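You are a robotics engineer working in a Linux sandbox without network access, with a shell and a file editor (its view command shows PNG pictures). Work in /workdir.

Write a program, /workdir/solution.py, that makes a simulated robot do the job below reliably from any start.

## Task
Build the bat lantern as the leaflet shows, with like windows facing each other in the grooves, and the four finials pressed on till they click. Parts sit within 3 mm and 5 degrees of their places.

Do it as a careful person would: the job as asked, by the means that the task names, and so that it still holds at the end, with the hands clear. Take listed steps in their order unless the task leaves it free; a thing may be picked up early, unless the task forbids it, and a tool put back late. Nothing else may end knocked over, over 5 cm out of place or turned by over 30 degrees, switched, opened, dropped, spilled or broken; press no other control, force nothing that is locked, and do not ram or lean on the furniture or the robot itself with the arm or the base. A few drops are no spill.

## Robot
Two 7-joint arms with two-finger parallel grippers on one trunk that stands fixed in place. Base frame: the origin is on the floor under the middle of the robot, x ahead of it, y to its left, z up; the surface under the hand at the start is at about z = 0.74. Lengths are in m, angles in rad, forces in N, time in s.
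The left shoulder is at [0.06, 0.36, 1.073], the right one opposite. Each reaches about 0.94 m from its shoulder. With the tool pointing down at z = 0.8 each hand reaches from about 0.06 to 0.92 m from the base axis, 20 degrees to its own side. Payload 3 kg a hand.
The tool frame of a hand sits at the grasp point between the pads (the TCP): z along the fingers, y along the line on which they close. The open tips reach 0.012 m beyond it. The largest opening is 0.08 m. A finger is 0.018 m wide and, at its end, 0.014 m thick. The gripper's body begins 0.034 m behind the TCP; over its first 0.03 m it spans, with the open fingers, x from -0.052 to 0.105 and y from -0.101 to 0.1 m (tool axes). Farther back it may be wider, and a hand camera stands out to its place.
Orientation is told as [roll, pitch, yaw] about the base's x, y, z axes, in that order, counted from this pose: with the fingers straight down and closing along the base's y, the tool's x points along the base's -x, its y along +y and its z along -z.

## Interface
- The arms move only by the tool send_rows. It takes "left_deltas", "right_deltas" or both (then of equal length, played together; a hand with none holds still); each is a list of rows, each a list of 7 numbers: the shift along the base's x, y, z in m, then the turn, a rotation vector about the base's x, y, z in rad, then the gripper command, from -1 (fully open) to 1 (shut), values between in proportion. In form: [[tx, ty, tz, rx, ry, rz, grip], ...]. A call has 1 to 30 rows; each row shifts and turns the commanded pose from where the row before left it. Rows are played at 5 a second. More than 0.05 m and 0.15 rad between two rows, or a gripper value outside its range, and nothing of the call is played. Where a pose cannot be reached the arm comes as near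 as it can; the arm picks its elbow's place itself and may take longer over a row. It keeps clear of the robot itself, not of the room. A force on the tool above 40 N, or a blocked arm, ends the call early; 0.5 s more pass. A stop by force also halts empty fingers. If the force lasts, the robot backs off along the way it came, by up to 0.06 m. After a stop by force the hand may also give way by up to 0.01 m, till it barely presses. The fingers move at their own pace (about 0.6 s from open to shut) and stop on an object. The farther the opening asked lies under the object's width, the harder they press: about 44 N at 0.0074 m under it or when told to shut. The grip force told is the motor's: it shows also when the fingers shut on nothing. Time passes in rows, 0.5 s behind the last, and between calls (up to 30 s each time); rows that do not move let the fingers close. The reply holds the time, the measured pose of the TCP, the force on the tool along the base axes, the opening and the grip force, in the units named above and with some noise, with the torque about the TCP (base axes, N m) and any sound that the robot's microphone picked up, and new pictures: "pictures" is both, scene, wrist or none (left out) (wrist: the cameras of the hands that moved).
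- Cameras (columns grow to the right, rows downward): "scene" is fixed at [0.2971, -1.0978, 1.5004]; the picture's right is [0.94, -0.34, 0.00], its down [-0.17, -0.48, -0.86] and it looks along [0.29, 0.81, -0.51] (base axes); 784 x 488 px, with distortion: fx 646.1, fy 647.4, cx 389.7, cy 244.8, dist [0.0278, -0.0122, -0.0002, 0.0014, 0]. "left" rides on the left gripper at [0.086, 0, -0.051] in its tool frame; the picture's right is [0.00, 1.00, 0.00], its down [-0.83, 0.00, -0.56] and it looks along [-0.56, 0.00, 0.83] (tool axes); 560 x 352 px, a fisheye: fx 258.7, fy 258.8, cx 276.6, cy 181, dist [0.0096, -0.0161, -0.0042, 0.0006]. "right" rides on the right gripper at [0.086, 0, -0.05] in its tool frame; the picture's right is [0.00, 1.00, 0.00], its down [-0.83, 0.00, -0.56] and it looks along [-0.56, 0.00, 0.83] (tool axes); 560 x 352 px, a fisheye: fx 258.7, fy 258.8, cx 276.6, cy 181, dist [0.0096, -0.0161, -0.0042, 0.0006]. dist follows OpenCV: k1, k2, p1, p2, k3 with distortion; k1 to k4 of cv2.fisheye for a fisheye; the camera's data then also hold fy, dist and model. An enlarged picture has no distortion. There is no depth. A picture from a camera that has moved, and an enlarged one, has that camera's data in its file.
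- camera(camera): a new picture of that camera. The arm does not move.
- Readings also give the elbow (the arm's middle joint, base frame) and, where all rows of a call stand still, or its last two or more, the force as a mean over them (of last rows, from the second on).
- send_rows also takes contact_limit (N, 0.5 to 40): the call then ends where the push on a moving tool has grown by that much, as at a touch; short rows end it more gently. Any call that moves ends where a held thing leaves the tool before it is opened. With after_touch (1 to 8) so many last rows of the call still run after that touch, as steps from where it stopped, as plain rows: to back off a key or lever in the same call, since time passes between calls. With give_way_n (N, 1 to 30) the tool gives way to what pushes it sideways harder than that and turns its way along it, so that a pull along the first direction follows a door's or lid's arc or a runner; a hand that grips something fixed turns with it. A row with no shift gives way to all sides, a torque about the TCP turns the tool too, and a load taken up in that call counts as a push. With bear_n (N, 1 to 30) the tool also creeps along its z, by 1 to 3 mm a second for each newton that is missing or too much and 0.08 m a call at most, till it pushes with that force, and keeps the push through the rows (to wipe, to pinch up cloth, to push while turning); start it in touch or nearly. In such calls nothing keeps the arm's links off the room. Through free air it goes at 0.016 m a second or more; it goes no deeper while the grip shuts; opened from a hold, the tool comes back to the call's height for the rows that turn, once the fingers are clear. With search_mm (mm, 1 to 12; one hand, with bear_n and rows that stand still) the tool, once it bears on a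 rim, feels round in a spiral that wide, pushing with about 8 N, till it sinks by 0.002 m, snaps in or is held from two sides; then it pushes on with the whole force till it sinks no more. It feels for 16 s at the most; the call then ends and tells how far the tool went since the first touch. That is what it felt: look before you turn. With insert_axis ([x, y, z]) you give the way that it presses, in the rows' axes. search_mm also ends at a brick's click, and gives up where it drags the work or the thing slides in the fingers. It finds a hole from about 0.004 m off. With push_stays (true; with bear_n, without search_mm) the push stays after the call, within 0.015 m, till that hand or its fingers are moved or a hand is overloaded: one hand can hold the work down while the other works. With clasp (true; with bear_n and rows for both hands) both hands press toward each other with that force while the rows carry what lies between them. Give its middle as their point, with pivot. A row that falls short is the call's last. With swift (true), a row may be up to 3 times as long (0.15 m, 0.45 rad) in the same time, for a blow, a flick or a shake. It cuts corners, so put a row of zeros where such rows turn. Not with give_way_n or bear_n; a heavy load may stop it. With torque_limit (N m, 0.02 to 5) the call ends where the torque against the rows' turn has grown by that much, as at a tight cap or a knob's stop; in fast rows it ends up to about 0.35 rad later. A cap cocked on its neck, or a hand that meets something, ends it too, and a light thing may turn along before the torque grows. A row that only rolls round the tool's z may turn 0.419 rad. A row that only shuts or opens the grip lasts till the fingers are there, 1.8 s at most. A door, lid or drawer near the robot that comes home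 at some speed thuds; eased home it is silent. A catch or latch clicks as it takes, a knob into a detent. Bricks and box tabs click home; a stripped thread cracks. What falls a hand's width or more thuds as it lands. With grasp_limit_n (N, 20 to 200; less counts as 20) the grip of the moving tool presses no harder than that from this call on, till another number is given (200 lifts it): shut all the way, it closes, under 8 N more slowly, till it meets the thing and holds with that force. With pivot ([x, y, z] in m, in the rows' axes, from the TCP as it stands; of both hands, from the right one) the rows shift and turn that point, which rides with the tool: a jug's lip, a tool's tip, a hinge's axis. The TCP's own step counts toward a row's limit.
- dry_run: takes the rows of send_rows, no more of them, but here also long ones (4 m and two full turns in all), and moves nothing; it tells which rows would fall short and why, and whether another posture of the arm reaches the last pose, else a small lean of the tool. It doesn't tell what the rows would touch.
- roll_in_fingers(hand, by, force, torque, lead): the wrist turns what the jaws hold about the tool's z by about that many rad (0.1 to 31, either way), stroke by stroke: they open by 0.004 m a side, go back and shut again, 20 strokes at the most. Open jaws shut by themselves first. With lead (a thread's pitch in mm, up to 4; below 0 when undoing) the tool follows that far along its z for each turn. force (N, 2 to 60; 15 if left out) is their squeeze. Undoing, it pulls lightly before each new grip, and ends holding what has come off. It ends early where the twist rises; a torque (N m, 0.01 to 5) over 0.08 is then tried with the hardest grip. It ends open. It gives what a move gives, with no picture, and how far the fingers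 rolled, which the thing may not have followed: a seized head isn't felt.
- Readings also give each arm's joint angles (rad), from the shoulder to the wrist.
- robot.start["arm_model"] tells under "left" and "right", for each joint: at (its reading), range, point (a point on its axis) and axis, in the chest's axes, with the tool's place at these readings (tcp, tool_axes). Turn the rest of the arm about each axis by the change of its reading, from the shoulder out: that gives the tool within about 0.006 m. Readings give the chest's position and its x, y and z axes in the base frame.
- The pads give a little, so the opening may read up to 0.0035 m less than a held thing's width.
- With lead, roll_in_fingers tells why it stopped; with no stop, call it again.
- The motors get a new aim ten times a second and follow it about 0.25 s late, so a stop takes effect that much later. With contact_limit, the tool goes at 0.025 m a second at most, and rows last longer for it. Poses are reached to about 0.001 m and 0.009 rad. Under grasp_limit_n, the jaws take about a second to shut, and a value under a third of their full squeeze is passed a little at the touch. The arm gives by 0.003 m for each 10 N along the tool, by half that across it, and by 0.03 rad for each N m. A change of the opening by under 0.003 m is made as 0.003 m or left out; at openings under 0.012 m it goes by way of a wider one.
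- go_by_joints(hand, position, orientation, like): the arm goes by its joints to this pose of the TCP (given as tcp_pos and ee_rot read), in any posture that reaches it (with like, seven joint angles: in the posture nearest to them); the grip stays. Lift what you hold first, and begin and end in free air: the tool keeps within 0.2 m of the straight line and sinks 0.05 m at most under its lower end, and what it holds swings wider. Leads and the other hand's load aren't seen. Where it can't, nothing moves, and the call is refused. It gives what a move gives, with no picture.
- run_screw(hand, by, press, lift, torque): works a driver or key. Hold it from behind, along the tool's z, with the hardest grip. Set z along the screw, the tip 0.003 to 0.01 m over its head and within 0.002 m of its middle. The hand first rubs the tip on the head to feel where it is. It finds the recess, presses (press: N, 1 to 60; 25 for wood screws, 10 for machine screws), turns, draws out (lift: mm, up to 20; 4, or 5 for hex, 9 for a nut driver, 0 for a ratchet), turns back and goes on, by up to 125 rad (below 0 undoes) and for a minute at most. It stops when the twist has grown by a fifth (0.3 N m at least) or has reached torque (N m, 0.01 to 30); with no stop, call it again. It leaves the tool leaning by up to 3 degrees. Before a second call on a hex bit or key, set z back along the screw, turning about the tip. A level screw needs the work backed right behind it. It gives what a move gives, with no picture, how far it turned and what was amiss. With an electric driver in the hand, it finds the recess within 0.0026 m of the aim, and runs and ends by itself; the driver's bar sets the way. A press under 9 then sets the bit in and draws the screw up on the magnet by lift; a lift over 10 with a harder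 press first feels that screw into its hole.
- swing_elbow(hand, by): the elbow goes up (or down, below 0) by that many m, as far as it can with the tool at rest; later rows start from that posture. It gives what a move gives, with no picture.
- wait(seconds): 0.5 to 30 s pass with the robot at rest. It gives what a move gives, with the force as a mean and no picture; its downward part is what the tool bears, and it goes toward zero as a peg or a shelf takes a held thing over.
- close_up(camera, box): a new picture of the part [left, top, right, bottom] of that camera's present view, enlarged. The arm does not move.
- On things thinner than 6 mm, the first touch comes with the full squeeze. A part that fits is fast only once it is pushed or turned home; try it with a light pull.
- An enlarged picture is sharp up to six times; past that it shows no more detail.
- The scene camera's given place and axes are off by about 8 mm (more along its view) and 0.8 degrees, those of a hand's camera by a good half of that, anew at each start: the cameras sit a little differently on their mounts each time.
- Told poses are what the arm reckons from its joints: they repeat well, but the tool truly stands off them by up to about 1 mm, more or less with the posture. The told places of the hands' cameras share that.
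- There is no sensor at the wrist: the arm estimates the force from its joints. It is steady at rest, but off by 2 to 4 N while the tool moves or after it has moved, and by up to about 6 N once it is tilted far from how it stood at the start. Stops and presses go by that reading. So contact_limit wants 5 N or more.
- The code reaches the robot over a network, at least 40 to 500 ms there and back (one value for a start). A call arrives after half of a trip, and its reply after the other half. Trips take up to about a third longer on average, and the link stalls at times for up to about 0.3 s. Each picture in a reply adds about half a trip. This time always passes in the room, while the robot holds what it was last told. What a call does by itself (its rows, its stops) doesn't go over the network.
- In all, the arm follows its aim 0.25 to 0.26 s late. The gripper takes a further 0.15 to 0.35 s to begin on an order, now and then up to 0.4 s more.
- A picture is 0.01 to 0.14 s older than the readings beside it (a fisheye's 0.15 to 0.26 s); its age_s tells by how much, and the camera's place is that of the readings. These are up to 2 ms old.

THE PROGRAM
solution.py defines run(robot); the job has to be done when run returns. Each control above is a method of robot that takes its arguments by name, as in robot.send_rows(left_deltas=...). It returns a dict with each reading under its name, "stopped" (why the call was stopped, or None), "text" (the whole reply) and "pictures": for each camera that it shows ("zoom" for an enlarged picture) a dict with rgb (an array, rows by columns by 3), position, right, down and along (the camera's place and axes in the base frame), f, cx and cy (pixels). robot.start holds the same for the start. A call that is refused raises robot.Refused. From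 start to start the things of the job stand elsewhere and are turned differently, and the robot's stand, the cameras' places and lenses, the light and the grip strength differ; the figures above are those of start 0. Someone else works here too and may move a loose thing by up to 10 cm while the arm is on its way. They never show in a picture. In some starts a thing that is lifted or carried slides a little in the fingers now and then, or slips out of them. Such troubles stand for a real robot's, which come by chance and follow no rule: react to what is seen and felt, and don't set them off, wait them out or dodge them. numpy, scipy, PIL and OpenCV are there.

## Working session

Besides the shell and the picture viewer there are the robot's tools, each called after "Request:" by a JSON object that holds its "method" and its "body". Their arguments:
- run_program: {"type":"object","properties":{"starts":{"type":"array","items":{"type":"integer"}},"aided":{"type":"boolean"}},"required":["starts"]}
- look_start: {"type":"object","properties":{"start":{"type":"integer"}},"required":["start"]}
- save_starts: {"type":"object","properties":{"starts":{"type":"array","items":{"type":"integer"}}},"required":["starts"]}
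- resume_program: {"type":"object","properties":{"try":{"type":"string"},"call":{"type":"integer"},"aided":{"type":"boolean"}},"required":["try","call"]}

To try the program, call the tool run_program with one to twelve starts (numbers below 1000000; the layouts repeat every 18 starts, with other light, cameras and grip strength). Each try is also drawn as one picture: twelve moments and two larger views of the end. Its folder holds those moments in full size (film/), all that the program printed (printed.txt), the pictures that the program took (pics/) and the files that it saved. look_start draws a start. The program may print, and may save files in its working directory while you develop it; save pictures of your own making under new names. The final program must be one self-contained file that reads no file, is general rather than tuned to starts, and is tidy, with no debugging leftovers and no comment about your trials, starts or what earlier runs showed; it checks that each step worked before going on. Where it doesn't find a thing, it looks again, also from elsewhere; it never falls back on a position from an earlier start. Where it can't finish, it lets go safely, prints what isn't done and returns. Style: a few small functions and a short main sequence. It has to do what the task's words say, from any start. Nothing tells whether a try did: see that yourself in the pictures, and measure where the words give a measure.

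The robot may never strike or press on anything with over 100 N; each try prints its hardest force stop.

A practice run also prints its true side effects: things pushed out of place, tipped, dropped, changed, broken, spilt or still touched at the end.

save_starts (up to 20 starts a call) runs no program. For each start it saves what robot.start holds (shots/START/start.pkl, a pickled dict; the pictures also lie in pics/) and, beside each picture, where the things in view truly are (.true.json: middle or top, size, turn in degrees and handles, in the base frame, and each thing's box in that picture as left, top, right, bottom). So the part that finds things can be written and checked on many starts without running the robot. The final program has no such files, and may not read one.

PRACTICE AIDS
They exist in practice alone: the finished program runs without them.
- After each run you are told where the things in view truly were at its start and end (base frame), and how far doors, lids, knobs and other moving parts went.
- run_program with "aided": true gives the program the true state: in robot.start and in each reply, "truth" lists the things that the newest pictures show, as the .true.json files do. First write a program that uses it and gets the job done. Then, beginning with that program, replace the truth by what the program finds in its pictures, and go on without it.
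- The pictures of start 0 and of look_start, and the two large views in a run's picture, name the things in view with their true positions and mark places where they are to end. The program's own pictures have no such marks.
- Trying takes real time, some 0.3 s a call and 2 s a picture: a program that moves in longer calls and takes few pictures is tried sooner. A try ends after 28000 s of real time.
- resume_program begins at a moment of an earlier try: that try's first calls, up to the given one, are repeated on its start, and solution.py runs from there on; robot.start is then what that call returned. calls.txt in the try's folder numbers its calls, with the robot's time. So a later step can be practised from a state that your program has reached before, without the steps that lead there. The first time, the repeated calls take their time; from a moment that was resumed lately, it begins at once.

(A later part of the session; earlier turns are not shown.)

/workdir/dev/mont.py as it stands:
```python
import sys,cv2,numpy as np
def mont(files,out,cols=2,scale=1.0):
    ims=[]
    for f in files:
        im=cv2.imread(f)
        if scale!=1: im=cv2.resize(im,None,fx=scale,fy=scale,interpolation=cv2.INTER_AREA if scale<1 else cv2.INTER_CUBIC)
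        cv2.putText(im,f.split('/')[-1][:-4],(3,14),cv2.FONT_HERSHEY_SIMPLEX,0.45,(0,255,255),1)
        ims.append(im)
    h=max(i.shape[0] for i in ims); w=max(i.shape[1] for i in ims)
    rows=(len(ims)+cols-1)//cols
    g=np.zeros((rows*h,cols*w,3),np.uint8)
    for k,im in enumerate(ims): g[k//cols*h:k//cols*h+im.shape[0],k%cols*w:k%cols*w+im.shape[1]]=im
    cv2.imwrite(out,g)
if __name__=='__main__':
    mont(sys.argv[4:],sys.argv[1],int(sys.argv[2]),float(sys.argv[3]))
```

```bash
cd /workdir && cat dev/ed.py dev/mk.sh dev/logx.py dev/sl.sh dev/fl.py dev/st.py dev/drop.py; cat /tmp/cfg.py; ls; ls tries 2>/dev/null | tail -30
```

```text
def sub(f,a,b):
    f='/workdir/src/'+f if '/' not in f else f
    s=open(f).read(); assert s.count(a)==1,(f,a,s.count(a)); open(f,'w').write(s.replace(a,b))
def between(f,a,b,new):
    f='/workdir/src/'+f if '/' not in f else f
    s=open(f).read(); assert s.count(a)==1,(f,a,s.count(a)); i=s.index(a); j=s.index(b,i+1) if b else len(s); open(f,'w').write(s[:i]+new+s[j:])
#!/bin/bash
# mk.sh [suffix files]
cd /workdir; cat src/[a-f]_*.py "$@" > solution.py; python3 -c "import ast;ast.parse(open('solution.py').read())"; wc -l solution.py


# ======== development logging
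import builtins, traceback, time, os, re, pickle
_LOG = open('log.txt', 'w'); _S = dict(n=0, truth=[], clock=0, depth=0, quiet=0)
def L(*a): builtins.print('%6.1f' % _S['clock'], *a, file=_LOG); _LOG.flush()
def print(*a): L('PRINT', *a); builtins.print(*a)
_N = {id(v): k for k, v in list(globals().items()) if isinstance(v, Shape)}
def _r(v, d=1): return np.round(np.asarray(v, float), d).tolist()
def _show(T): return '%s rpy%s' % (_r(T[:3, 3] / MM), _r(Rotation.from_matrix(T[:3, :3]).as_euler('xyz', degrees=True)))
def _d(a, b): s = step_between(a, b); return '%s %s' % (_r(s[:3] / MM, 2), _r(s[3:] / DEG, 2))
def _overlay(view, shape, place, others, text):
    im = np.ascontiguousarray(np.asarray(view.lens['rgb'])[:, :, ::-1]).copy()
    px, ac, _, _ = outline(view, shape, place, others, np.eye(4))
    if len(px):
        off, s = edge_offsets(view, px, ac, 2)
        for p, o, ss in zip(px, off, s):
            cv2.circle(im, tuple(np.round(p * 16).astype(int).tolist()), 8, (0, 255, 0) if abs(o) < 1.2 and ss > 0.5 else (255, 0, 255), -1, cv2.LINE_AA, 4)
    cv2.putText(im, '%d %s' % (_S['n'], text), (4, 16), 0, 0.55, (0, 255, 255), 2)
    return cv2.resize(im, (im.shape[1] * 560 // im.shape[0], 560))
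_TN = dict(BASE='lantern base', CANDLE='pillar candle', POST='grooved post', BAT='bat window', STAR='star window', FRAME='top frame', FINIAL='finial', ROOF='lantern roof')
def _truth(shape, place):
    c = moved(place, shape.middle); ts = [t for t in _S['truth'] if t['name'] == _TN.get(_N.get(id(shape), 'BASE'))]
    if not ts: return ''
    t = min(ts, key=lambda t: norm(t['centre'] - c)); return 'TRUTH d%s yaw %s tilt %s' % (_r((c - t['centre']) / MM), t['yaw'], t['tilt'])
_fit = fit
def _dump(name, thing):
    with open(name, 'ab') as f: pickle.dump(thing, f)
def _names(things): return [(_N[id(s)], p) for s, p in things]
def _view(v): return dict(key=(_r(v.lens['position'], 4), round(v.lens['cx'], 1), round(v.lens['cy'], 1)), camera=v.camera, screens=_names(v.screens))
def _shares(shape, place, views, others):
    out = []
    for view in views:
        px, ac, _, _ = outline(view, shape, place, others, np.eye(4))
        if len(px) > 10:
            off, s = edge_offsets(view, px, ac, 2); out.append('%.2f/%d' % ((s * (abs(off) < 1.2)).mean(), len(px)))
        else: out.append('-')
    return ' '.join(out)
def _report(tag, shape, guess, place, share, views, others):
    _S['n'] += 1
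    cv2.imwrite('f%03d.jpg' % _S['n'], np.hstack([_overlay(v, shape, place, others, '%s %.2f' % (_N.get(id(shape)), share)) for v in views]), [1, 85])
    L('   %s#%d' % (tag, _S['n']), _N.get(id(shape), 'LANTERN'), 'sh %.2f (%s)' % (share, _shares(shape, place, views, others)), 'moved', _d(guess, place), 'at', _show(place), _truth(shape, place))
def fit(shape, guess, views, spread, others=(), frame=None):
    place, share = _fit(shape, guess, views, spread, others, frame)
    if not _S['quiet']: _report('fit', shape, guess, place, share, views, others)
    return place, share
def _quiet(f, *a):
    _S['quiet'] += 1
    try: return f(*a)
    finally: _S['quiet'] -= 1
_nof = fit_near_or_far
def fit_near_or_far(shape, guess, views, near, far, others, frame=None):
    place, share = _quiet(_nof, shape, guess, views, near, far, others, frame)
    if not _S['quiet']:
        _report('nof', shape, guess, place, share, views, others)
        if id(shape) in _N: _dump('fits.pkl', dict(n=_S['n'], who=traceback.extract_stack()[-3].name, shape=_N[id(shape)], guess=guess, views=[_view(v) for v in views], near=near, far=far, others=_names(others), frame=frame, place=place, share=share, truth=_S['truth']))
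    return place, share
_best_guess = best_guess
def best_guess(shape, guesses, views, things):
    place, share = _quiet(_best_guess, shape, guesses, views, things)
    _report('rest%d' % len(guesses), shape, place, place, share, views, things)
    _dump('fits.pkl', dict(n=_S['n'], who='rest', shape=_N[id(shape)], views=[_view(v) for v in views], guesses=guesses, others=_names(things), place=place, share=share, truth=_S['truth']))
    return place, share
class _Robot:
    def __init__(self, robot): self._r = robot; self.start = robot.start; self.Refused = robot.Refused; _S['truth'] = robot.start.get('truth', [])
    def __getattr__(self, name):
        def call(**kw):
            reply = getattr(self._r, name)(**kw)
            _S['calls'] = _S.get('calls', 0) + 1
            _S['clock'] = reply.get('clock', _S['clock']); _S['truth'] = reply.get('truth') or _S['truth']
            extra = [l for l in reply['text'].split('\n') if re.search('sound|hear|click|thud|since|slid|slip', l) and 'truth' not in l]
            if extra: L('      TEXT', [e[:200] for e in extra])
            return reply
        return call
_play = Arm.play
def _logged_play(self, waypoints, stride=0.04, rests=1, **options):
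    reply = _play(self, waypoints, stride, rests, **options)
    if options and (options != {'contact_limit': 10} or len(waypoints) != 2) or reply['stopped'] or (waypoints and norm(step_between(waypoints[-1], self.tool)[:3]) > 0.002):
        L('      play', self.side[0], options, 'err', _d(waypoints[-1], self.tool) if waypoints else '', 'z %.1f' % (self.tool[2, 3] / MM), 'F', reply[self.side + '_wrist_force'], 'w', self.opening, re.sub(r' \(\w+ hand\): the force on the tool', '', reply['stopped'] or '')[:60].replace('changed by as much as was asked; the comm', 'touch'))
    return reply
Arm.play = _logged_play
def _wrap(cls, name, before=None, after=None):
    inner = getattr(cls, name)
    def outer(self, *a, **k):
        if before: L(name, before(self, *a, **k))
        out = inner(self, *a, **k)
        if after: L('  ->', name, after(self, out, *a, **k))
        return out
    setattr(cls, name, outer)
def _plan(part, pl):
    if pl is None: return 'NONE ' + part.kind.name
    tool = grasp(part.place @ pl.turn, part.shape, pl.grip); put = pl.goal @ inv(part.place @ pl.turn) @ tool
    f = lambda t: '%d/%d' % (np.arctan2(-t[1, 0], -t[0, 0]) / DEG, np.copysign(tilt(t), t[2, 0]))
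    return f"{part.kind.name} w{pl.grip.width/MM:.0f} {pl.arm.side} {f(tool)}>{f(put)} {'seat' if pl.seats else 'aside'} cost {pl.cost:.1f} goal {_r(pl.goal[:3,3]/MM,0)}"
def _wrapf(name, before=None, after=None):
    inner = globals()[name]
    def outer(*a, **k):
        if before: L(name, before(*a, **k))
        out = inner(*a, **k)
        if after and (text := after(out, *a, **k)): L('  ->', name, text)
        return out
    globals()[name] = outer
def _state(s, p, due):
    arms = [{k: (v if k != 'lens' else {**v, 'rgb': np.asarray(v['rgb']).shape}) for k, v in vars(a).items() if k not in ('robot', 'part')} for a in s.arms]
    parts = [dict(place=q.place, last_seen=q.last_seen, seated=q.seated, snapped=q.snapped, grasps=q.grasps, tries=q.tries - (q is p)) for q in s.parts]
    _dump('states.pkl', dict(call=_S.get('calls', 0), arms=arms, parts=parts, board=s.board, working=[s.arms.index(a) for a in s.working], name=p.kind.name))
    return '=========== %s #%d try %d call %d' % (p.kind.name, s.parts.index(p), p.tries, _S.get('calls', 0))
_wrapf('advance', _state, lambda o, b, p, due: 'SEATED' if p.seated else 'off %.1f' % (apart(p.shape, p.place, b.seat_of(p)) / MM) if p.place is not None and b.over_base(p.middle()) else '')
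_wrapf('plan_for', None, lambda o, b, p, *a: _plan(p, o) if traceback.extract_stack()[-4].name != 'shut_in_later' and traceback.extract_stack()[-3].name != 'shut_in_later' else '')
_wrapf('best_drag', None, lambda o, *a: o and '%s %s pull %s' % (o[0].side, _show(o[1]), _r(o[2] / MM)))
_wrapf('pick', None, lambda o, b, p, pl: 'w %.4f' % pl.arm.opening)
_wrapf('aim', None, lambda o, b, arm, *a: 'goal ' + _show(o) + ' hold ' + _show(arm.hold))
_wrapf('push_in', None, lambda o, arm, goal: '%s off %s' % (o, _d(goal, arm.tool @ arm.hold)))
_wrapf('slide_in', None, lambda o, arm, goal, *a: '%s off %s' % (o, _d(goal, arm.tool @ arm.hold)))
_wrap(Bench, 'search', lambda s, ps, *a: [p.kind.name for p in ps])
_wrap(Arm, 'calibrate', None, lambda s, o, *a: 'mount ' + _show(s.mount) + ' base ' + _show(o) + _truth(BASE, o))
_run = run
def run(robot):
    t0 = time.time()
    try: _run(_Robot(robot))
    except Exception: L(traceback.format_exc()); builtins.print(traceback.format_exc()[-700:])
    L('END real %.0f s cpu %.0f' % (time.time() - t0, time.process_time()))
#!/bin/bash
# sl.sh run : short log
grep -E "advance|PRINT|DROPPED|TEXT|plan_for|best_drag|SKIPPED|END|Error" /workdir/runs/$1/log.txt | sed 's/=========== //; s/  -> //' | cut -c1-${2:-150}
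exec(open('/workdir/dev/vis.py').read())
SH={k:v for k,v in globals().items() if isinstance(v,Shape)}
def fits_of(run):
    f=open(f'/workdir/runs/{run}/fits.pkl','rb'); out=[]
    while True:
        try: out.append(pickle.load(f))
        except EOFError: return out
_idx={}
def views_of(run,e):
    if run not in _idx:
        _idx[run]=[]
        for j in glob.glob(f'/workdir/runs/{run}/pics/*.json'):
            if 'true' in j: continue
            d=json.load(open(j)); d=d.get('camera',d)
            if 'position' in d: _idx[run].append((np.r_[np.array(d['position'])*1e4,d['cx'],d['cy']],j[:-5]+'.png'))
    out=[]
    for v in e['views']:
        k=np.r_[np.array(v['key'][0])*1e4,v['key'][1:]]; d,p=min((norm(a-k),p) for a,p in _idx[run])
        if d>2: return None
        w=View(loadpic(p)); w.camera=v['camera']; w.screens=[(SH[n],P) for n,P in v['screens']]; out.append(w)
    return out
def others_of(e): return [(SH[n],P) for n,P in e['others']]
TN=dict(CANDLE='pillar candle', POST='grooved post', BAT='bat window', STAR='star window', FRAME='top frame', FINIAL='finial', ROOF='lantern roof',BASE='lantern base')
def truth(e):
    c=moved(e['place'],SH[e['shape']].middle); ts=[t for t in e['truth'] if t['name']==TN[e['shape']]]
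    return min(ts,key=lambda t:norm(t['centre']-c)) if ts else None
exec(open('/workdir/dev/p1.py').read().split("if __name__")[0])
def states(run):
    f=open(f'/workdir/runs/{run}/states.pkl','rb')
    while True:
        try: yield pickle.load(f)
        except EOFError: return
def bench_at(run,call):
    st=next(s for s in states(run) if s['call']==call); b=Bench.__new__(Bench); b.arms=[]; b.parts=lantern_parts()
    for d in st['arms']:
        a=Arm.__new__(Arm); vars(a).update(d,robot=None,part=None); a.lens['rgb']=np.zeros(a.lens['rgb'],np.uint8); b.arms.append(a)
    for q,d in zip(b.parts,st['parts']): vars(q).update(d)
    b.base,b.board,b.working=b.parts[0],st['board'],[b.arms[i] for i in st['working']]
    return b

# ======== dev harness: lets go of chosen parts on the way, to practise the recovery
_DR = dict(rnd=None, done=set())
_hplay = Arm.play
def _dropping(self, waypoints, stride=0.04, rests=1, **options):
    if _DR['rnd'] is None: _DR['rnd'] = np.random.default_rng(int(abs(self.robot.start['left_tcp_pos'][0]) * 1e4 + abs(self.robot.start['right_tcp_pos'][1]) * 1e7) + _DROP_SEED)
    rnd, part = _DR['rnd'], self.part
    if part and id(part) not in _DR['done'] and traceback.extract_stack()[-2].name == 'travel':
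        _DR['done'].add(id(part))
        if rnd.uniform() < _DROP.get(part.kind.name, 0):
            pts = np.array([self.tool[:3, 3]] + [w[:3, 3] for w in waypoints]); cum = np.r_[0, np.cumsum(norm(np.diff(pts, axis=0), axis=1))]
            s = rnd.uniform(0.15, 1) * cum[-1]; k = np.searchsorted(cum, s) - 1
            a = ([self.tool] + list(waypoints))[k]; st = step_between(a, waypoints[k]) * (s - cum[k]) / (cum[k + 1] - cum[k])
            last = pose(turn=st[3:]) @ a; last[:3, 3] = a[:3, 3] + st[:3]
            _hplay(self, list(waypoints[:k]) + [last], stride, 0)
            self.part, part.last_seen = None, self.tool @ self.hold
            self.set_opening(self.width + 0.012)
            L('DROPPED', part.kind.name, _show(part.last_seen), 'frac %.2f' % (s / cum[-1]))
            raise Trouble(f"the {part.kind.name} was let fall")
    return _hplay(self, waypoints, stride, rests, **options)
Arm.play = _dropping
_DROP_SEED = 1
_DROP = {'candle': 0.5, 'post': 0.35, 'bat window': 0.5, 'star window': 0.5, 'top frame': 0.7, 'finial': 0.25, 'roof': 0.7}
_bear = Arm.bear
def _weak(self, force, **o):
    if force == 24 and _DR['rnd'].uniform() < 0.5: return L('SKIPPED in-grip press')
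    return _bear(self, force, **o)
Arm.bear = _weak
dev
pics
runs
shots
solution.py
src
start0
```

```bash
cd /workdir && ls runs | tail -14; cat dev/p1.py dev/p3.py dev/vis.py; d=$(ls runs | grep -E "016.*31"); echo $d; bash dev/sl.sh $d 170 | grep -v NONE | head -90
```

```text
015_start3
015_start8
016_start21
016_start24
016_start26
016_start27
016_start28
016_start29
016_start30
016_start31
016_start32
016_start33
016_start34
016_start35
exec(open('/workdir/dev/vis.py').read())
class Fake: pass
def truth_of(s):
    seen=[]
    for c in ('scene','left','right'):
        j=json.load(open(f'/workdir/shots/{s}/pics/000_{c}.true.json')); j=j if isinstance(j,list) else j.get('things',j)
        for t in j:
            if not any(norm(np.subtract(t['centre'],u['centre']))<0.003 for u in seen): seen.append(t)
    return seen
def bench_of(s,rand=None):
    r=Fake(); r.start=pickle.load(open(f'/workdir/shots/{s}/start.pkl','rb')); b=Bench(r); T=truth_of(s)
    t=[t for t in T if t['name']=='lantern base'][0]
    b.board=pose([*t['centre'][:2],0.746],Z*(t['yaw']+90)*DEG); b.base.place=b.board; b.base.seated=True
    for p in b.parts:
        if p.holder is not None: p.place=b.board@p.holder
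    for n,k in (('pillar candle','candle'),('finial','finial'),('lantern roof','roof')):
        for t,p in zip([t for t in T if t['name']==n],[p for p in b.parts if p.kind.name==k]):
            R=spin(Z,t['yaw']-90 if rand is None else rand.uniform(0,360))@LYING if t['tilt']>45 else spin(Z,t['yaw'])
            P=pose([*t['centre'][:2],0])@R@pose(-p.shape.middle); p.place=raised(P,b.floor(P[:3,3])-lowest([(p.shape,P)]))
    return b
def desc(part,pl):
    tool=grasp(part.place@pl.turn,part.shape,pl.grip); put=pl.goal@inv(part.place@pl.turn)@tool
    f=lambda t: '%d/%d'%(np.arctan2(-t[1,0],-t[0,0])/DEG,np.copysign(tilt(t),t[2,0]))
    return f"{part.kind.name[:3]}{'E' if pl.grip.width>.06 else ''}:{pl.arm.side[0]}{f(tool)}>{f(put)}{'' if pl.seats else '*'}({pl.cost:.1f})"
if __name__=='__main__':
  for s in map(int,sys.argv[1:]):
    b=bench_of(s); out=[]; t0=time.time()
    for p in b.parts:
        if p.place is None: p.seated=True; out.append('-'+p.kind.name[:3])
    while (pd:=next_part(b))[0] and pd[0].tries<4:
        p,due=pd
        p.tries+=1; pl=plan_for(b,p,due,b.things(p))
        if pl is None: out.append('NONE:'+p.kind.name+str(np.round((inv(b.board)@p.place)[:2,3]*1000))); 
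        elif pl.seats: out.append(desc(p,pl) if pl.cost>5 else p.kind.name[0]); p.place=b.seat_of(p); p.seated=True
        else:
            out.append(desc(p,pl)); g=pl.goal; rest = pose(g[:3, 3], np.cross(g[:3, 2], Z) * (tilt(g) < 30)) @ pose(-g[:3, 3]) @ g
            p.place=raised(rest,b.floor(rest[:3,3])-lowest([(p.shape,rest)]))
        if pl is None and p.tries>=2: p.seated=True; p.place=None
    print(s,round(time.time()-t0,1),' '.join(out))
import os; os.environ['OMP_NUM_THREADS']=os.environ['OPENBLAS_NUM_THREADS']='1'
exec(open('/workdir/dev/p1.py').read().split("if __name__")[0])
def one(a):
    kind,seed=a; rnd=np.random.default_rng(seed); s=int(rnd.integers(18)); b=bench_of(s)
    ps=[p for p in b.parts if p.kind.name==kind]; p=ps[rnd.integers(len(ps))]
    if p.place is None: return None
    for q in b.parts[:b.parts.index(p)]: q.place=b.board@q.seat; q.seated=True
    a,z=p.place[:3,3],b.seat_of(p)[:3,3]
    for _ in range(200):
        c=a+(z-a)*rnd.uniform()+np.r_[rnd.normal(size=2)*0.04,0]; c[2]=b.floor(c)
        rest=p.kind.rests[-1]
        P=resting(p.shape,spin(Z,rnd.uniform(0,360))@rest@spin(Z,180*rnd.integers(2)),c)
        if gap([(p.shape,raised(P,0.001))],b.things(p))>0.0005: break
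    else: return None
    p.place=P; out=[]; t0=time.time(); rel=inv(b.board)@P@pose(p.shape.middle)
    top=rel[:3,2]; head=f"{kind} seed{seed} L{s} #{b.parts.index(p)} at {np.round(rel[:3,3]*1000)} top{np.arctan2(top[1],top[0])/DEG:.0f}"
    for k in range(5):
        pl=plan_for(b,p,True,b.things(p))
        if pl is None:
            w=best_drag(b.arms,p,next(free_spots(b,p.middle(),b.things(p))),b.things(p))
            if w is None: out.append('NONE'); break
            out.append('drag%d'%tilt(w[1])+str(np.round(w[2][:2]*1000).astype(int))); p.place=pose(w[2])@p.place; p.place=raised(p.place,b.floor(p.middle())-lowest([(p.shape,p.place)])); continue
        out.append(desc(p,pl))
        if pl.seats: return True,head,out,time.time()-t0
        g=pl.goal; rest = pose(g[:3, 3], np.cross(g[:3, 2], Z) * (tilt(g) < 30)) @ pose(-g[:3, 3]) @ g
        p.place=raised(rest,b.floor(rest[:3,3])-lowest([(p.shape,rest)]))
    return False,head,out,time.time()-t0
if __name__=='__main__':
    from multiprocessing import Pool
    n=int(sys.argv[1])
    for kind in sys.argv[2:]:
        with Pool(2) as pool: rs=[r for r in pool.map(one,[(kind,i) for i in range(n)]) if r]
        print('==',kind,sum(r[0] for r in rs),'/',len(rs),'moves',np.bincount([len(r[2]) for r in rs if r[0]]),'time %.1f'%np.mean([r[3] for r in rs]))
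        for r in [r for r in rs if not r[0]][:8]+[r for r in rs if r[0]][:3]: print('  ',r[1],' '.join(r[2]))
import sys,pickle,glob,json,time
src=''.join(open(f).read() for f in sorted(glob.glob('/workdir/src/[a-f]_*.py')))
exec(src)
def loadpic(path):
    j=json.load(open(path[:-4]+'.json')); j=j.get('camera',j)
    j={k:(np.array(v) if isinstance(v,list) else v) for k,v in j.items()}
    j['rgb']=cv2.imread(path)[:,:,::-1].copy(); return j
def draw(view,items,scale=1,others=()):
    im=cv2.resize(np.ascontiguousarray(view.lens['rgb'][:,:,::-1]),None,fx=scale,fy=scale,interpolation=cv2.INTER_CUBIC)
    for k,(shape,place) in enumerate(items):
        px,ac,_,_=outline(view,shape,place,[it for j,it in enumerate(items) if j!=k]+list(others),np.eye(4))
        if not len(px): continue
        off,s=edge_offsets(view,px,ac,2)
        for p,o,ss in zip(px,off,s):
            c=(0,255,0) if abs(o)<1.2 and ss>0.5 else (255,0,255)
            cv2.circle(im,tuple(np.round(((p+0.5)*scale-0.5)*16).astype(int)),8,c,-1,cv2.LINE_AA,4)
    return im
def grid(ims,out,cols=3):
    h=max(i.shape[0] for i in ims); w=max(i.shape[1] for i in ims); rows=(len(ims)+cols-1)//cols
    g=np.zeros((rows*h,cols*w,3),np.uint8)
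    for k,im in enumerate(ims): g[k//cols*h:k//cols*h+im.shape[0],k%cols*w:k%cols*w+im.shape[1]]=im
    cv2.imwrite(out,g)
def show(T): return np.round(T[:3,3]*1000,2).tolist(),np.round(Rotation.from_matrix(T[:3,:3]).as_euler('xyz',degrees=True),2).tolist()
def calib(s,h):
    d=pickle.load(open(f'/workdir/runs/007_start{s}/data.pkl','rb'))
    t=[t for t in d['truth'] if t['name']=='lantern base'][0]
    G=pose(np.array(t['centre'])-[0,0,0.008],Z*(t['yaw']+90)*DEG)
    views=[View(e['pic']) for e in d['log'] if e['tag']=='cal' and e['hand']==h]
    top=rectangle(56,56,16)*MM
    obs=[v.pixels(moved(fit(BASE,G,[v],(5,5,4,0.6,0.6,1.5))[0],top)) for v in views]
    def res(x):
        B=nudged(G,pose(G[:3,3]),np.r_[x[:3],0,0,x[3]]); M=pose(x[4:7],x[7:])
        return np.concatenate([(v.pixels(moved(B,top),v.told@M)-o).ravel() for v,o in zip(views,obs)]+[x[4:7]/0.004*0.5,x[7:]/0.008*0.5])
    r=least_squares(res,np.zeros(10),x_scale=1e-3)
    return pose(r.x[4:7],r.x[7:]),r
from scipy.spatial import cKDTree
def refine(build,p0,sig,items,iters=3):
    """items: list of (guess pose,[views],spread,others)"""
    p=np.array(p0,float); poses=[it[0] for it in items]
    for itn in range(iters):
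        sh=build(*p); meas=[]
        for k,(G,vs,sp,oth) in enumerate(items):
            poses[k],sc=fit(sh,poses[k],vs,sp if itn==0 else np.minimum(sp,1),oth)
            for v in vs:
                px,ac,_,_=outline(v,sh,poses[k],oth,np.eye(4)); off,su=edge_offsets(v,px,ac,(8,5,3)[min(itn,2)])
                m=su>0.5; meas.append((k,v,(px+off[:,None]*ac)[m],ac[m]))
        def res(x):
            sh=build(*x[:len(p)]); out=[(x[:len(p)]-p0)/sig*3]
            for k,v,pts,ac0 in meas:
                d=x[len(p)+6*k:len(p)+6*k+6]; P=nudged(poses[k],pose(poses[k][:3,3]),d*np.repeat([MM,DEG],3))
                px,ac,_,_=outline(v,sh,P,items[k][3],np.eye(4))
                f=lambda px,ac: np.c_[px,15*(ac[:,0]**2-ac[:,1]**2),30*ac[:,0]*ac[:,1]]
                _,i=cKDTree(f(px,ac)).query(f(pts,ac0)); a=ac[i]*np.sign((ac[i]*ac0).sum(1))[:,None]
                out.append(((pts-px[i])*a).sum(1))
            out+= [x[len(p)+6*k:len(p)+6*k+6]/np.array(it[2]) for k,it in enumerate(items)]
            return np.concatenate(out)
        x=np.r_[p,np.zeros(6*len(items))]
        for _ in range(2):
            r=res(x); J=np.stack([(res(x+0.05*e)-r)/0.05 for e in np.eye(len(x))],1)
            w=1/(1+(r/1.5)**2); w[:len(p)]=1; w[abs(J).max(1)>60]=0
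            x=x-np.linalg.solve(J.T*w@J+1e-6*np.eye(len(x)),J.T*w@r)
        p=x[:len(p)]
        for k in range(len(items)): poses[k]=nudged(poses[k],pose(poses[k][:3,3]),x[len(p)+6*k:len(p)+6*k+6]*np.repeat([MM,DEG],3))
        print(np.round(p,2),'med',np.round(np.median(abs(r)),2))
    return p,poses
016_start31
   0.0 advance base #0 try 1 call 0
  69.4 advance SEATED
  69.4 advance finial #13 try 1 call 50
  69.4 plan_for finial w23 left -33/-16>30/-15 aside cost 26.1 goal [506.0, 20.0, 747.0]
  92.6 PRINT the finial is not between the fingers
  98.5 advance finial #13 try 2 call 59
 112.6 advance candle #1 try 1 call 74
 112.6 plan_for candle w30 right 23/-14>30/-15 seat cost 3.3 goal [709.0, -58.0, 756.0]
 164.2       TEXT ['the right tool went since the first touch: [0.0039, 0.0007, -0.0003]']
 168.8 advance SEATED
 168.8 advance post #2 try 1 call 95
 168.8 plan_for post w18 right 0/0>-3/0 seat cost 2.9 goal [750.0, -100.0, 752.0]
 197.8       TEXT ['the right tool went since the first touch: [0.0008, 0.0008, -0.0079]']
 204.7 advance SEATED
 204.7 advance finial #13 try 3 call 116
 204.7 plan_for finial w23 left -135/11>-90/14 aside cost 26.2 goal [506.0, 140.0, 747.0]
 240.8 advance post #3 try 1 call 134
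 240.8 plan_for post w18 left 0/0>-93/0 seat cost 3.1 goal [755.0, -21.0, 752.0]
 287.5       TEXT ['the left tool went since the first touch: [0.0017, 0.0015, -0.0011]']
 292.4 advance SEATED
 292.4 advance post #4 try 1 call 156
 292.4 plan_for post w18 left 0/0>-3/0 seat cost 2.5 goal [672.0, -95.0, 753.0]
 324.9 advance SEATED
 324.9 advance post #5 try 1 call 176
 324.9 plan_for post w18 left 0/0>-3/0 seat cost 2.7 goal [677.0, -15.0, 753.0]
 341.1 PRINT the post slipped out of the fingers
 344.8 advance post #5 try 2 call 187
 358.2 advance post #5 try 3 call 202
 358.2 best_drag left [715.3, 75.9, 776.5] rpy[180.0, 0.0, 150.0] pull [-113.1, -113.1, 0.0]
 380.9 advance post #5 try 4 call 209
 395.9 advance post #5 try 5 call 224
 395.9 best_drag left [715.0, 60.8, 757.2] rpy[180.0, 0.0, 150.0] pull [-28.3, -28.3, 0.0]
 411.7 advance post #5 try 6 call 230
 425.3 advance post #5 try 7 call 245
 425.3 best_drag left [701.3, 57.7, 775.9] rpy[180.0, 0.0, 150.0] pull [-113.1, -113.1, 0.0]
 448.3 advance post #5 try 8 call 252
 463.5 advance post #5 try 9 call 267
 463.5 best_drag left [696.1, 41.4, 764.8] rpy[180.0, 0.0, 150.0] pull [-103.9, -60.0, 0.0]
 483.9 advance post #5 try 10 call 274
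 498.7 advance post #5 try 11 call 289
 498.7 plan_for post w18 left -123/-28>86/59 seat cost 14.4 goal [677.0, -15.0, 753.0]
 505.4 PRINT the post has moved
 510.7 advance post #5 try 12 call 294
 510.7 plan_for post w18 left 57/42>-93/-45 seat cost 15.4 goal [677.0, -15.0, 753.0]
 622.8 PRINT the post does not go in
 633.3       TEXT ['heard: thud']
 637.8 advance post #5 try 13 call 368
 674.0 advance post #5 try 14 call 394
 674.0 plan_for post w18 left -112/45>-93/-45 seat cost 9.2 goal [678.0, -15.0, 752.0]
 694.3 PRINT the post slipped out of the fingers
 703.7 PRINT Not done: post, bat window, bat window, star window, star window, top frame, finial, finial, finial, finial, roof
 703.7 END real 786 s cpu 124
```

```bash
cd /workdir && grep -nE "#(9[0-9]|10[0-9]|11[0-9]|12[0-9]) " runs/016_start31/log.txt | grep POST | cut -c1-230; cd runs/016_start31; python3 ../../dev/mont.py /tmp/m.png 2 0.7 f095.jpg f096.jpg f099.jpg f100.jpg f105.jpg f106.jpg f110.jpg f111.jpg
```

```text
157: 347.3    rest15#90 POST sh 0.86 (0.84/719 0.88/575) moved [0.0, 0.0, 0.0] [0.0, 0.0, 0.0] at [765.8, 144.1, 755.1] rpy[168.4, 89.4, 42.3] TRUTH d[-1.3, -0.8, -0.4] yaw -37.0 tilt 90
158: 358.2    nof#91 POST sh 0.81 (0.82/718 0.81/737) moved [0.93, 0.03, -1.56] [-1.0, 0.44, -0.32] at [766.4, 144.0, 754.2] rpy[35.5, 89.4, -90.9] TRUTH d[-1.0, -0.7, -0.3] yaw -37.0 tilt 90
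173: 383.9    rest1#93 POST sh 0.12 (0.13/718 0.09/484) moved [0.0, 0.0, 0.0] [0.0, 0.0, 0.0] at [652.9, 30.8, 754.1] rpy[7.9, 89.1, -118.5] TRUTH d[-53.5, 78.2, -56.0] yaw -94.0 tilt 0
175: 383.9    rest15#95 POST sh 0.90 (0.92/752 0.88/574) moved [0.0, 0.0, 0.0] [0.0, 0.0, 0.0] at [759.3, 134.7, 755.0] rpy[165.0, 89.6, 38.8] TRUTH d[-1.0, -1.0, -0.4] yaw -37.0 tilt 90
176: 395.9    nof#96 POST sh 0.76 (0.77/425 0.75/472) moved [4.28, -4.34, -10.21] [-5.63, -17.06, 0.78] at [763.2, 130.1, 745.2] rpy[108.7, 71.8, -16.7] TRUTH d[4.5, -6.4, -15.6] yaw -37.0 tilt 90
193: 414.6    rest1#98 POST sh 0.49 (0.62/547 0.32/451) moved [0.0, 0.0, 0.0] [0.0, 0.0, 0.0] at [747.2, 105.9, 741.6] rpy[106.0, 73.4, -20.6] TRUTH d[-5.8, -20.9, -18.0] yaw -37.0 tilt 90
195: 414.6    rest15#100 POST sh 0.86 (0.86/756 0.84/573) moved [0.0, 0.0, 0.0] [0.0, 0.0, 0.0] at [753.5, 125.5, 755.1] rpy[150.1, 89.5, 22.9] TRUTH d[-0.6, -0.7, -0.3] yaw -37.0 tilt 90
196: 425.3    nof#101 POST sh 0.77 (0.85/719 0.68/735) moved [0.15, -0.17, -0.26] [0.28, -0.16, 0.11] at [753.4, 125.2, 755.3] rpy[164.1, 89.2, 37.0] TRUTH d[-0.6, -1.1, -0.5] yaw -37.0 tilt 90
211: 451.3    rest1#103 POST sh 0.13 (0.14/719 0.12/577) moved [0.0, 0.0, 0.0] [0.0, 0.0, 0.0] at [640.1, 10.0, 756.4] rpy[-137.6, 88.5, 92.7] TRUTH d[-68.9, 60.3, -55.8] yaw -94.0 tilt 0
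213: 451.3    rest15#105 POST sh 0.76 (0.76/720 0.76/555) moved [0.0, 0.0, 0.0] [0.0, 0.0, 0.0] at [679.8, 29.4, 755.1] rpy[-159.2, 87.4, -107.0] TRUTH d[9.4, 12.1, -2.3] yaw -37.0 tilt 90
214: 463.5    nof#106 POST sh 0.78 (0.73/489 0.78/426) moved [0.05, -11.37, -11.73] [-14.2, -9.14, -0.24] at [677.2, 17.1, 747.3] rpy[-115.1, 71.4, -63.5] TRUTH d[7.8, -1.6, -15.5] yaw -37.0 tilt 90
230: 486.9    rest1#108 POST sh 0.15 (0.17/581 0.14/711) moved [0.0, 0.0, 0.0] [0.0, 0.0, 0.0] at [570.5, -45.1, 745.4] rpy[-107.7, 69.2, -56.1] TRUTH d[-74.8, -48.5, -17.8] yaw 57.0 tilt 93
232: 486.9    rest15#110 POST sh 0.71 (0.71/715 0.70/542) moved [0.0, 0.0, 0.0] [0.0, 0.0, 0.0] at [660.6, 15.4, 755.7] rpy[-23.5, 89.0, 32.6] TRUTH d[10.8, 15.6, -0.4] yaw 57.0 tilt 93
233: 498.7    nof#111 POST sh 0.65 (0.68/698 0.62/737) moved [-0.08, 0.08, -0.65] [0.8, -0.0, 0.4] at [661.1, 15.6, 754.0] rpy[1.9, 88.4, 58.4] TRUTH d[11.1, 16.0, -1.4] yaw 57.0 tilt 93
236: 505.4    nof#112 POST sh 0.81 (0.81/463) moved [-6.59, -10.72, 0.13] [1.15, -0.36, 0.49] at [654.4, 4.9, 754.6] rpy[8.0, 87.2, 65.0] TRUTH d[3.9, 5.5, 0.4] yaw 57.0 tilt 93
240: 519.0    nof#113 POST sh 0.84 (0.83/397) moved [-0.4, -0.54, -0.91] [-0.65, 0.38, -0.04] at [653.6, 3.8, 753.4] rpy[9.9, 88.0, 66.9] TRUTH d[3.2, 4.5, -1.6] yaw 57.0 tilt 93
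245: 534.5    nof#116 POST sh 0.81 (0.80/387 0.81/696) moved [-0.15, 0.08, 0.14] [-0.89, 0.07, -0.03] at [677.1, -16.8, 787.4] rpy[-0.1, -1.3, -93.5] TRUTH d[0.3, 0.5, 5.4] yaw -93.0 tilt 179
252: 550.7    nof#119 POST sh 0.80 (0.76/386 0.81/698) moved [-0.05, -0.09, -0.03] [0.01, 0.01, -0.07] at [678.0, -14.6, 786.4] rpy[-0.1, 0.2, -93.7] TRUTH d[0.0, 0.1, 5.4] yaw -93.0 tilt 180
259: 563.6    nof#122 POST sh 0.79 (0.77/385 0.81/698) moved [-0.03, -0.31, 0.2] [-0.03, 0.04, 0.05] at [677.6, -15.2, 787.0] rpy[-0.4, -0.2, -93.2] TRUTH d[0.0, 0.0, 6.0] yaw -93.0 tilt 179
266: 578.5    nof#125 POST sh 0.80 (0.79/385 0.81/698) moved [-0.02, 0.08, -0.14] [0.03, 0.02, -0.07] at [678.5, -14.2, 786.9] rpy[-0.1, 0.2, -93.8] TRUTH d[0.6, -0.4, 5.9] yaw -94.0 tilt 180
273: 593.2    nof#128 POST sh 0.79 (0.77/386 0.80/696) moved [-0.01, 0.18, 0.19] [-0.02, 0.01, -0.13] at [678.7, -13.8, 786.7] rpy[-0.1, -0.0, -93.7] TRUTH d[-0.2, 0.3, 5.7] yaw -93.0 tilt 180
```

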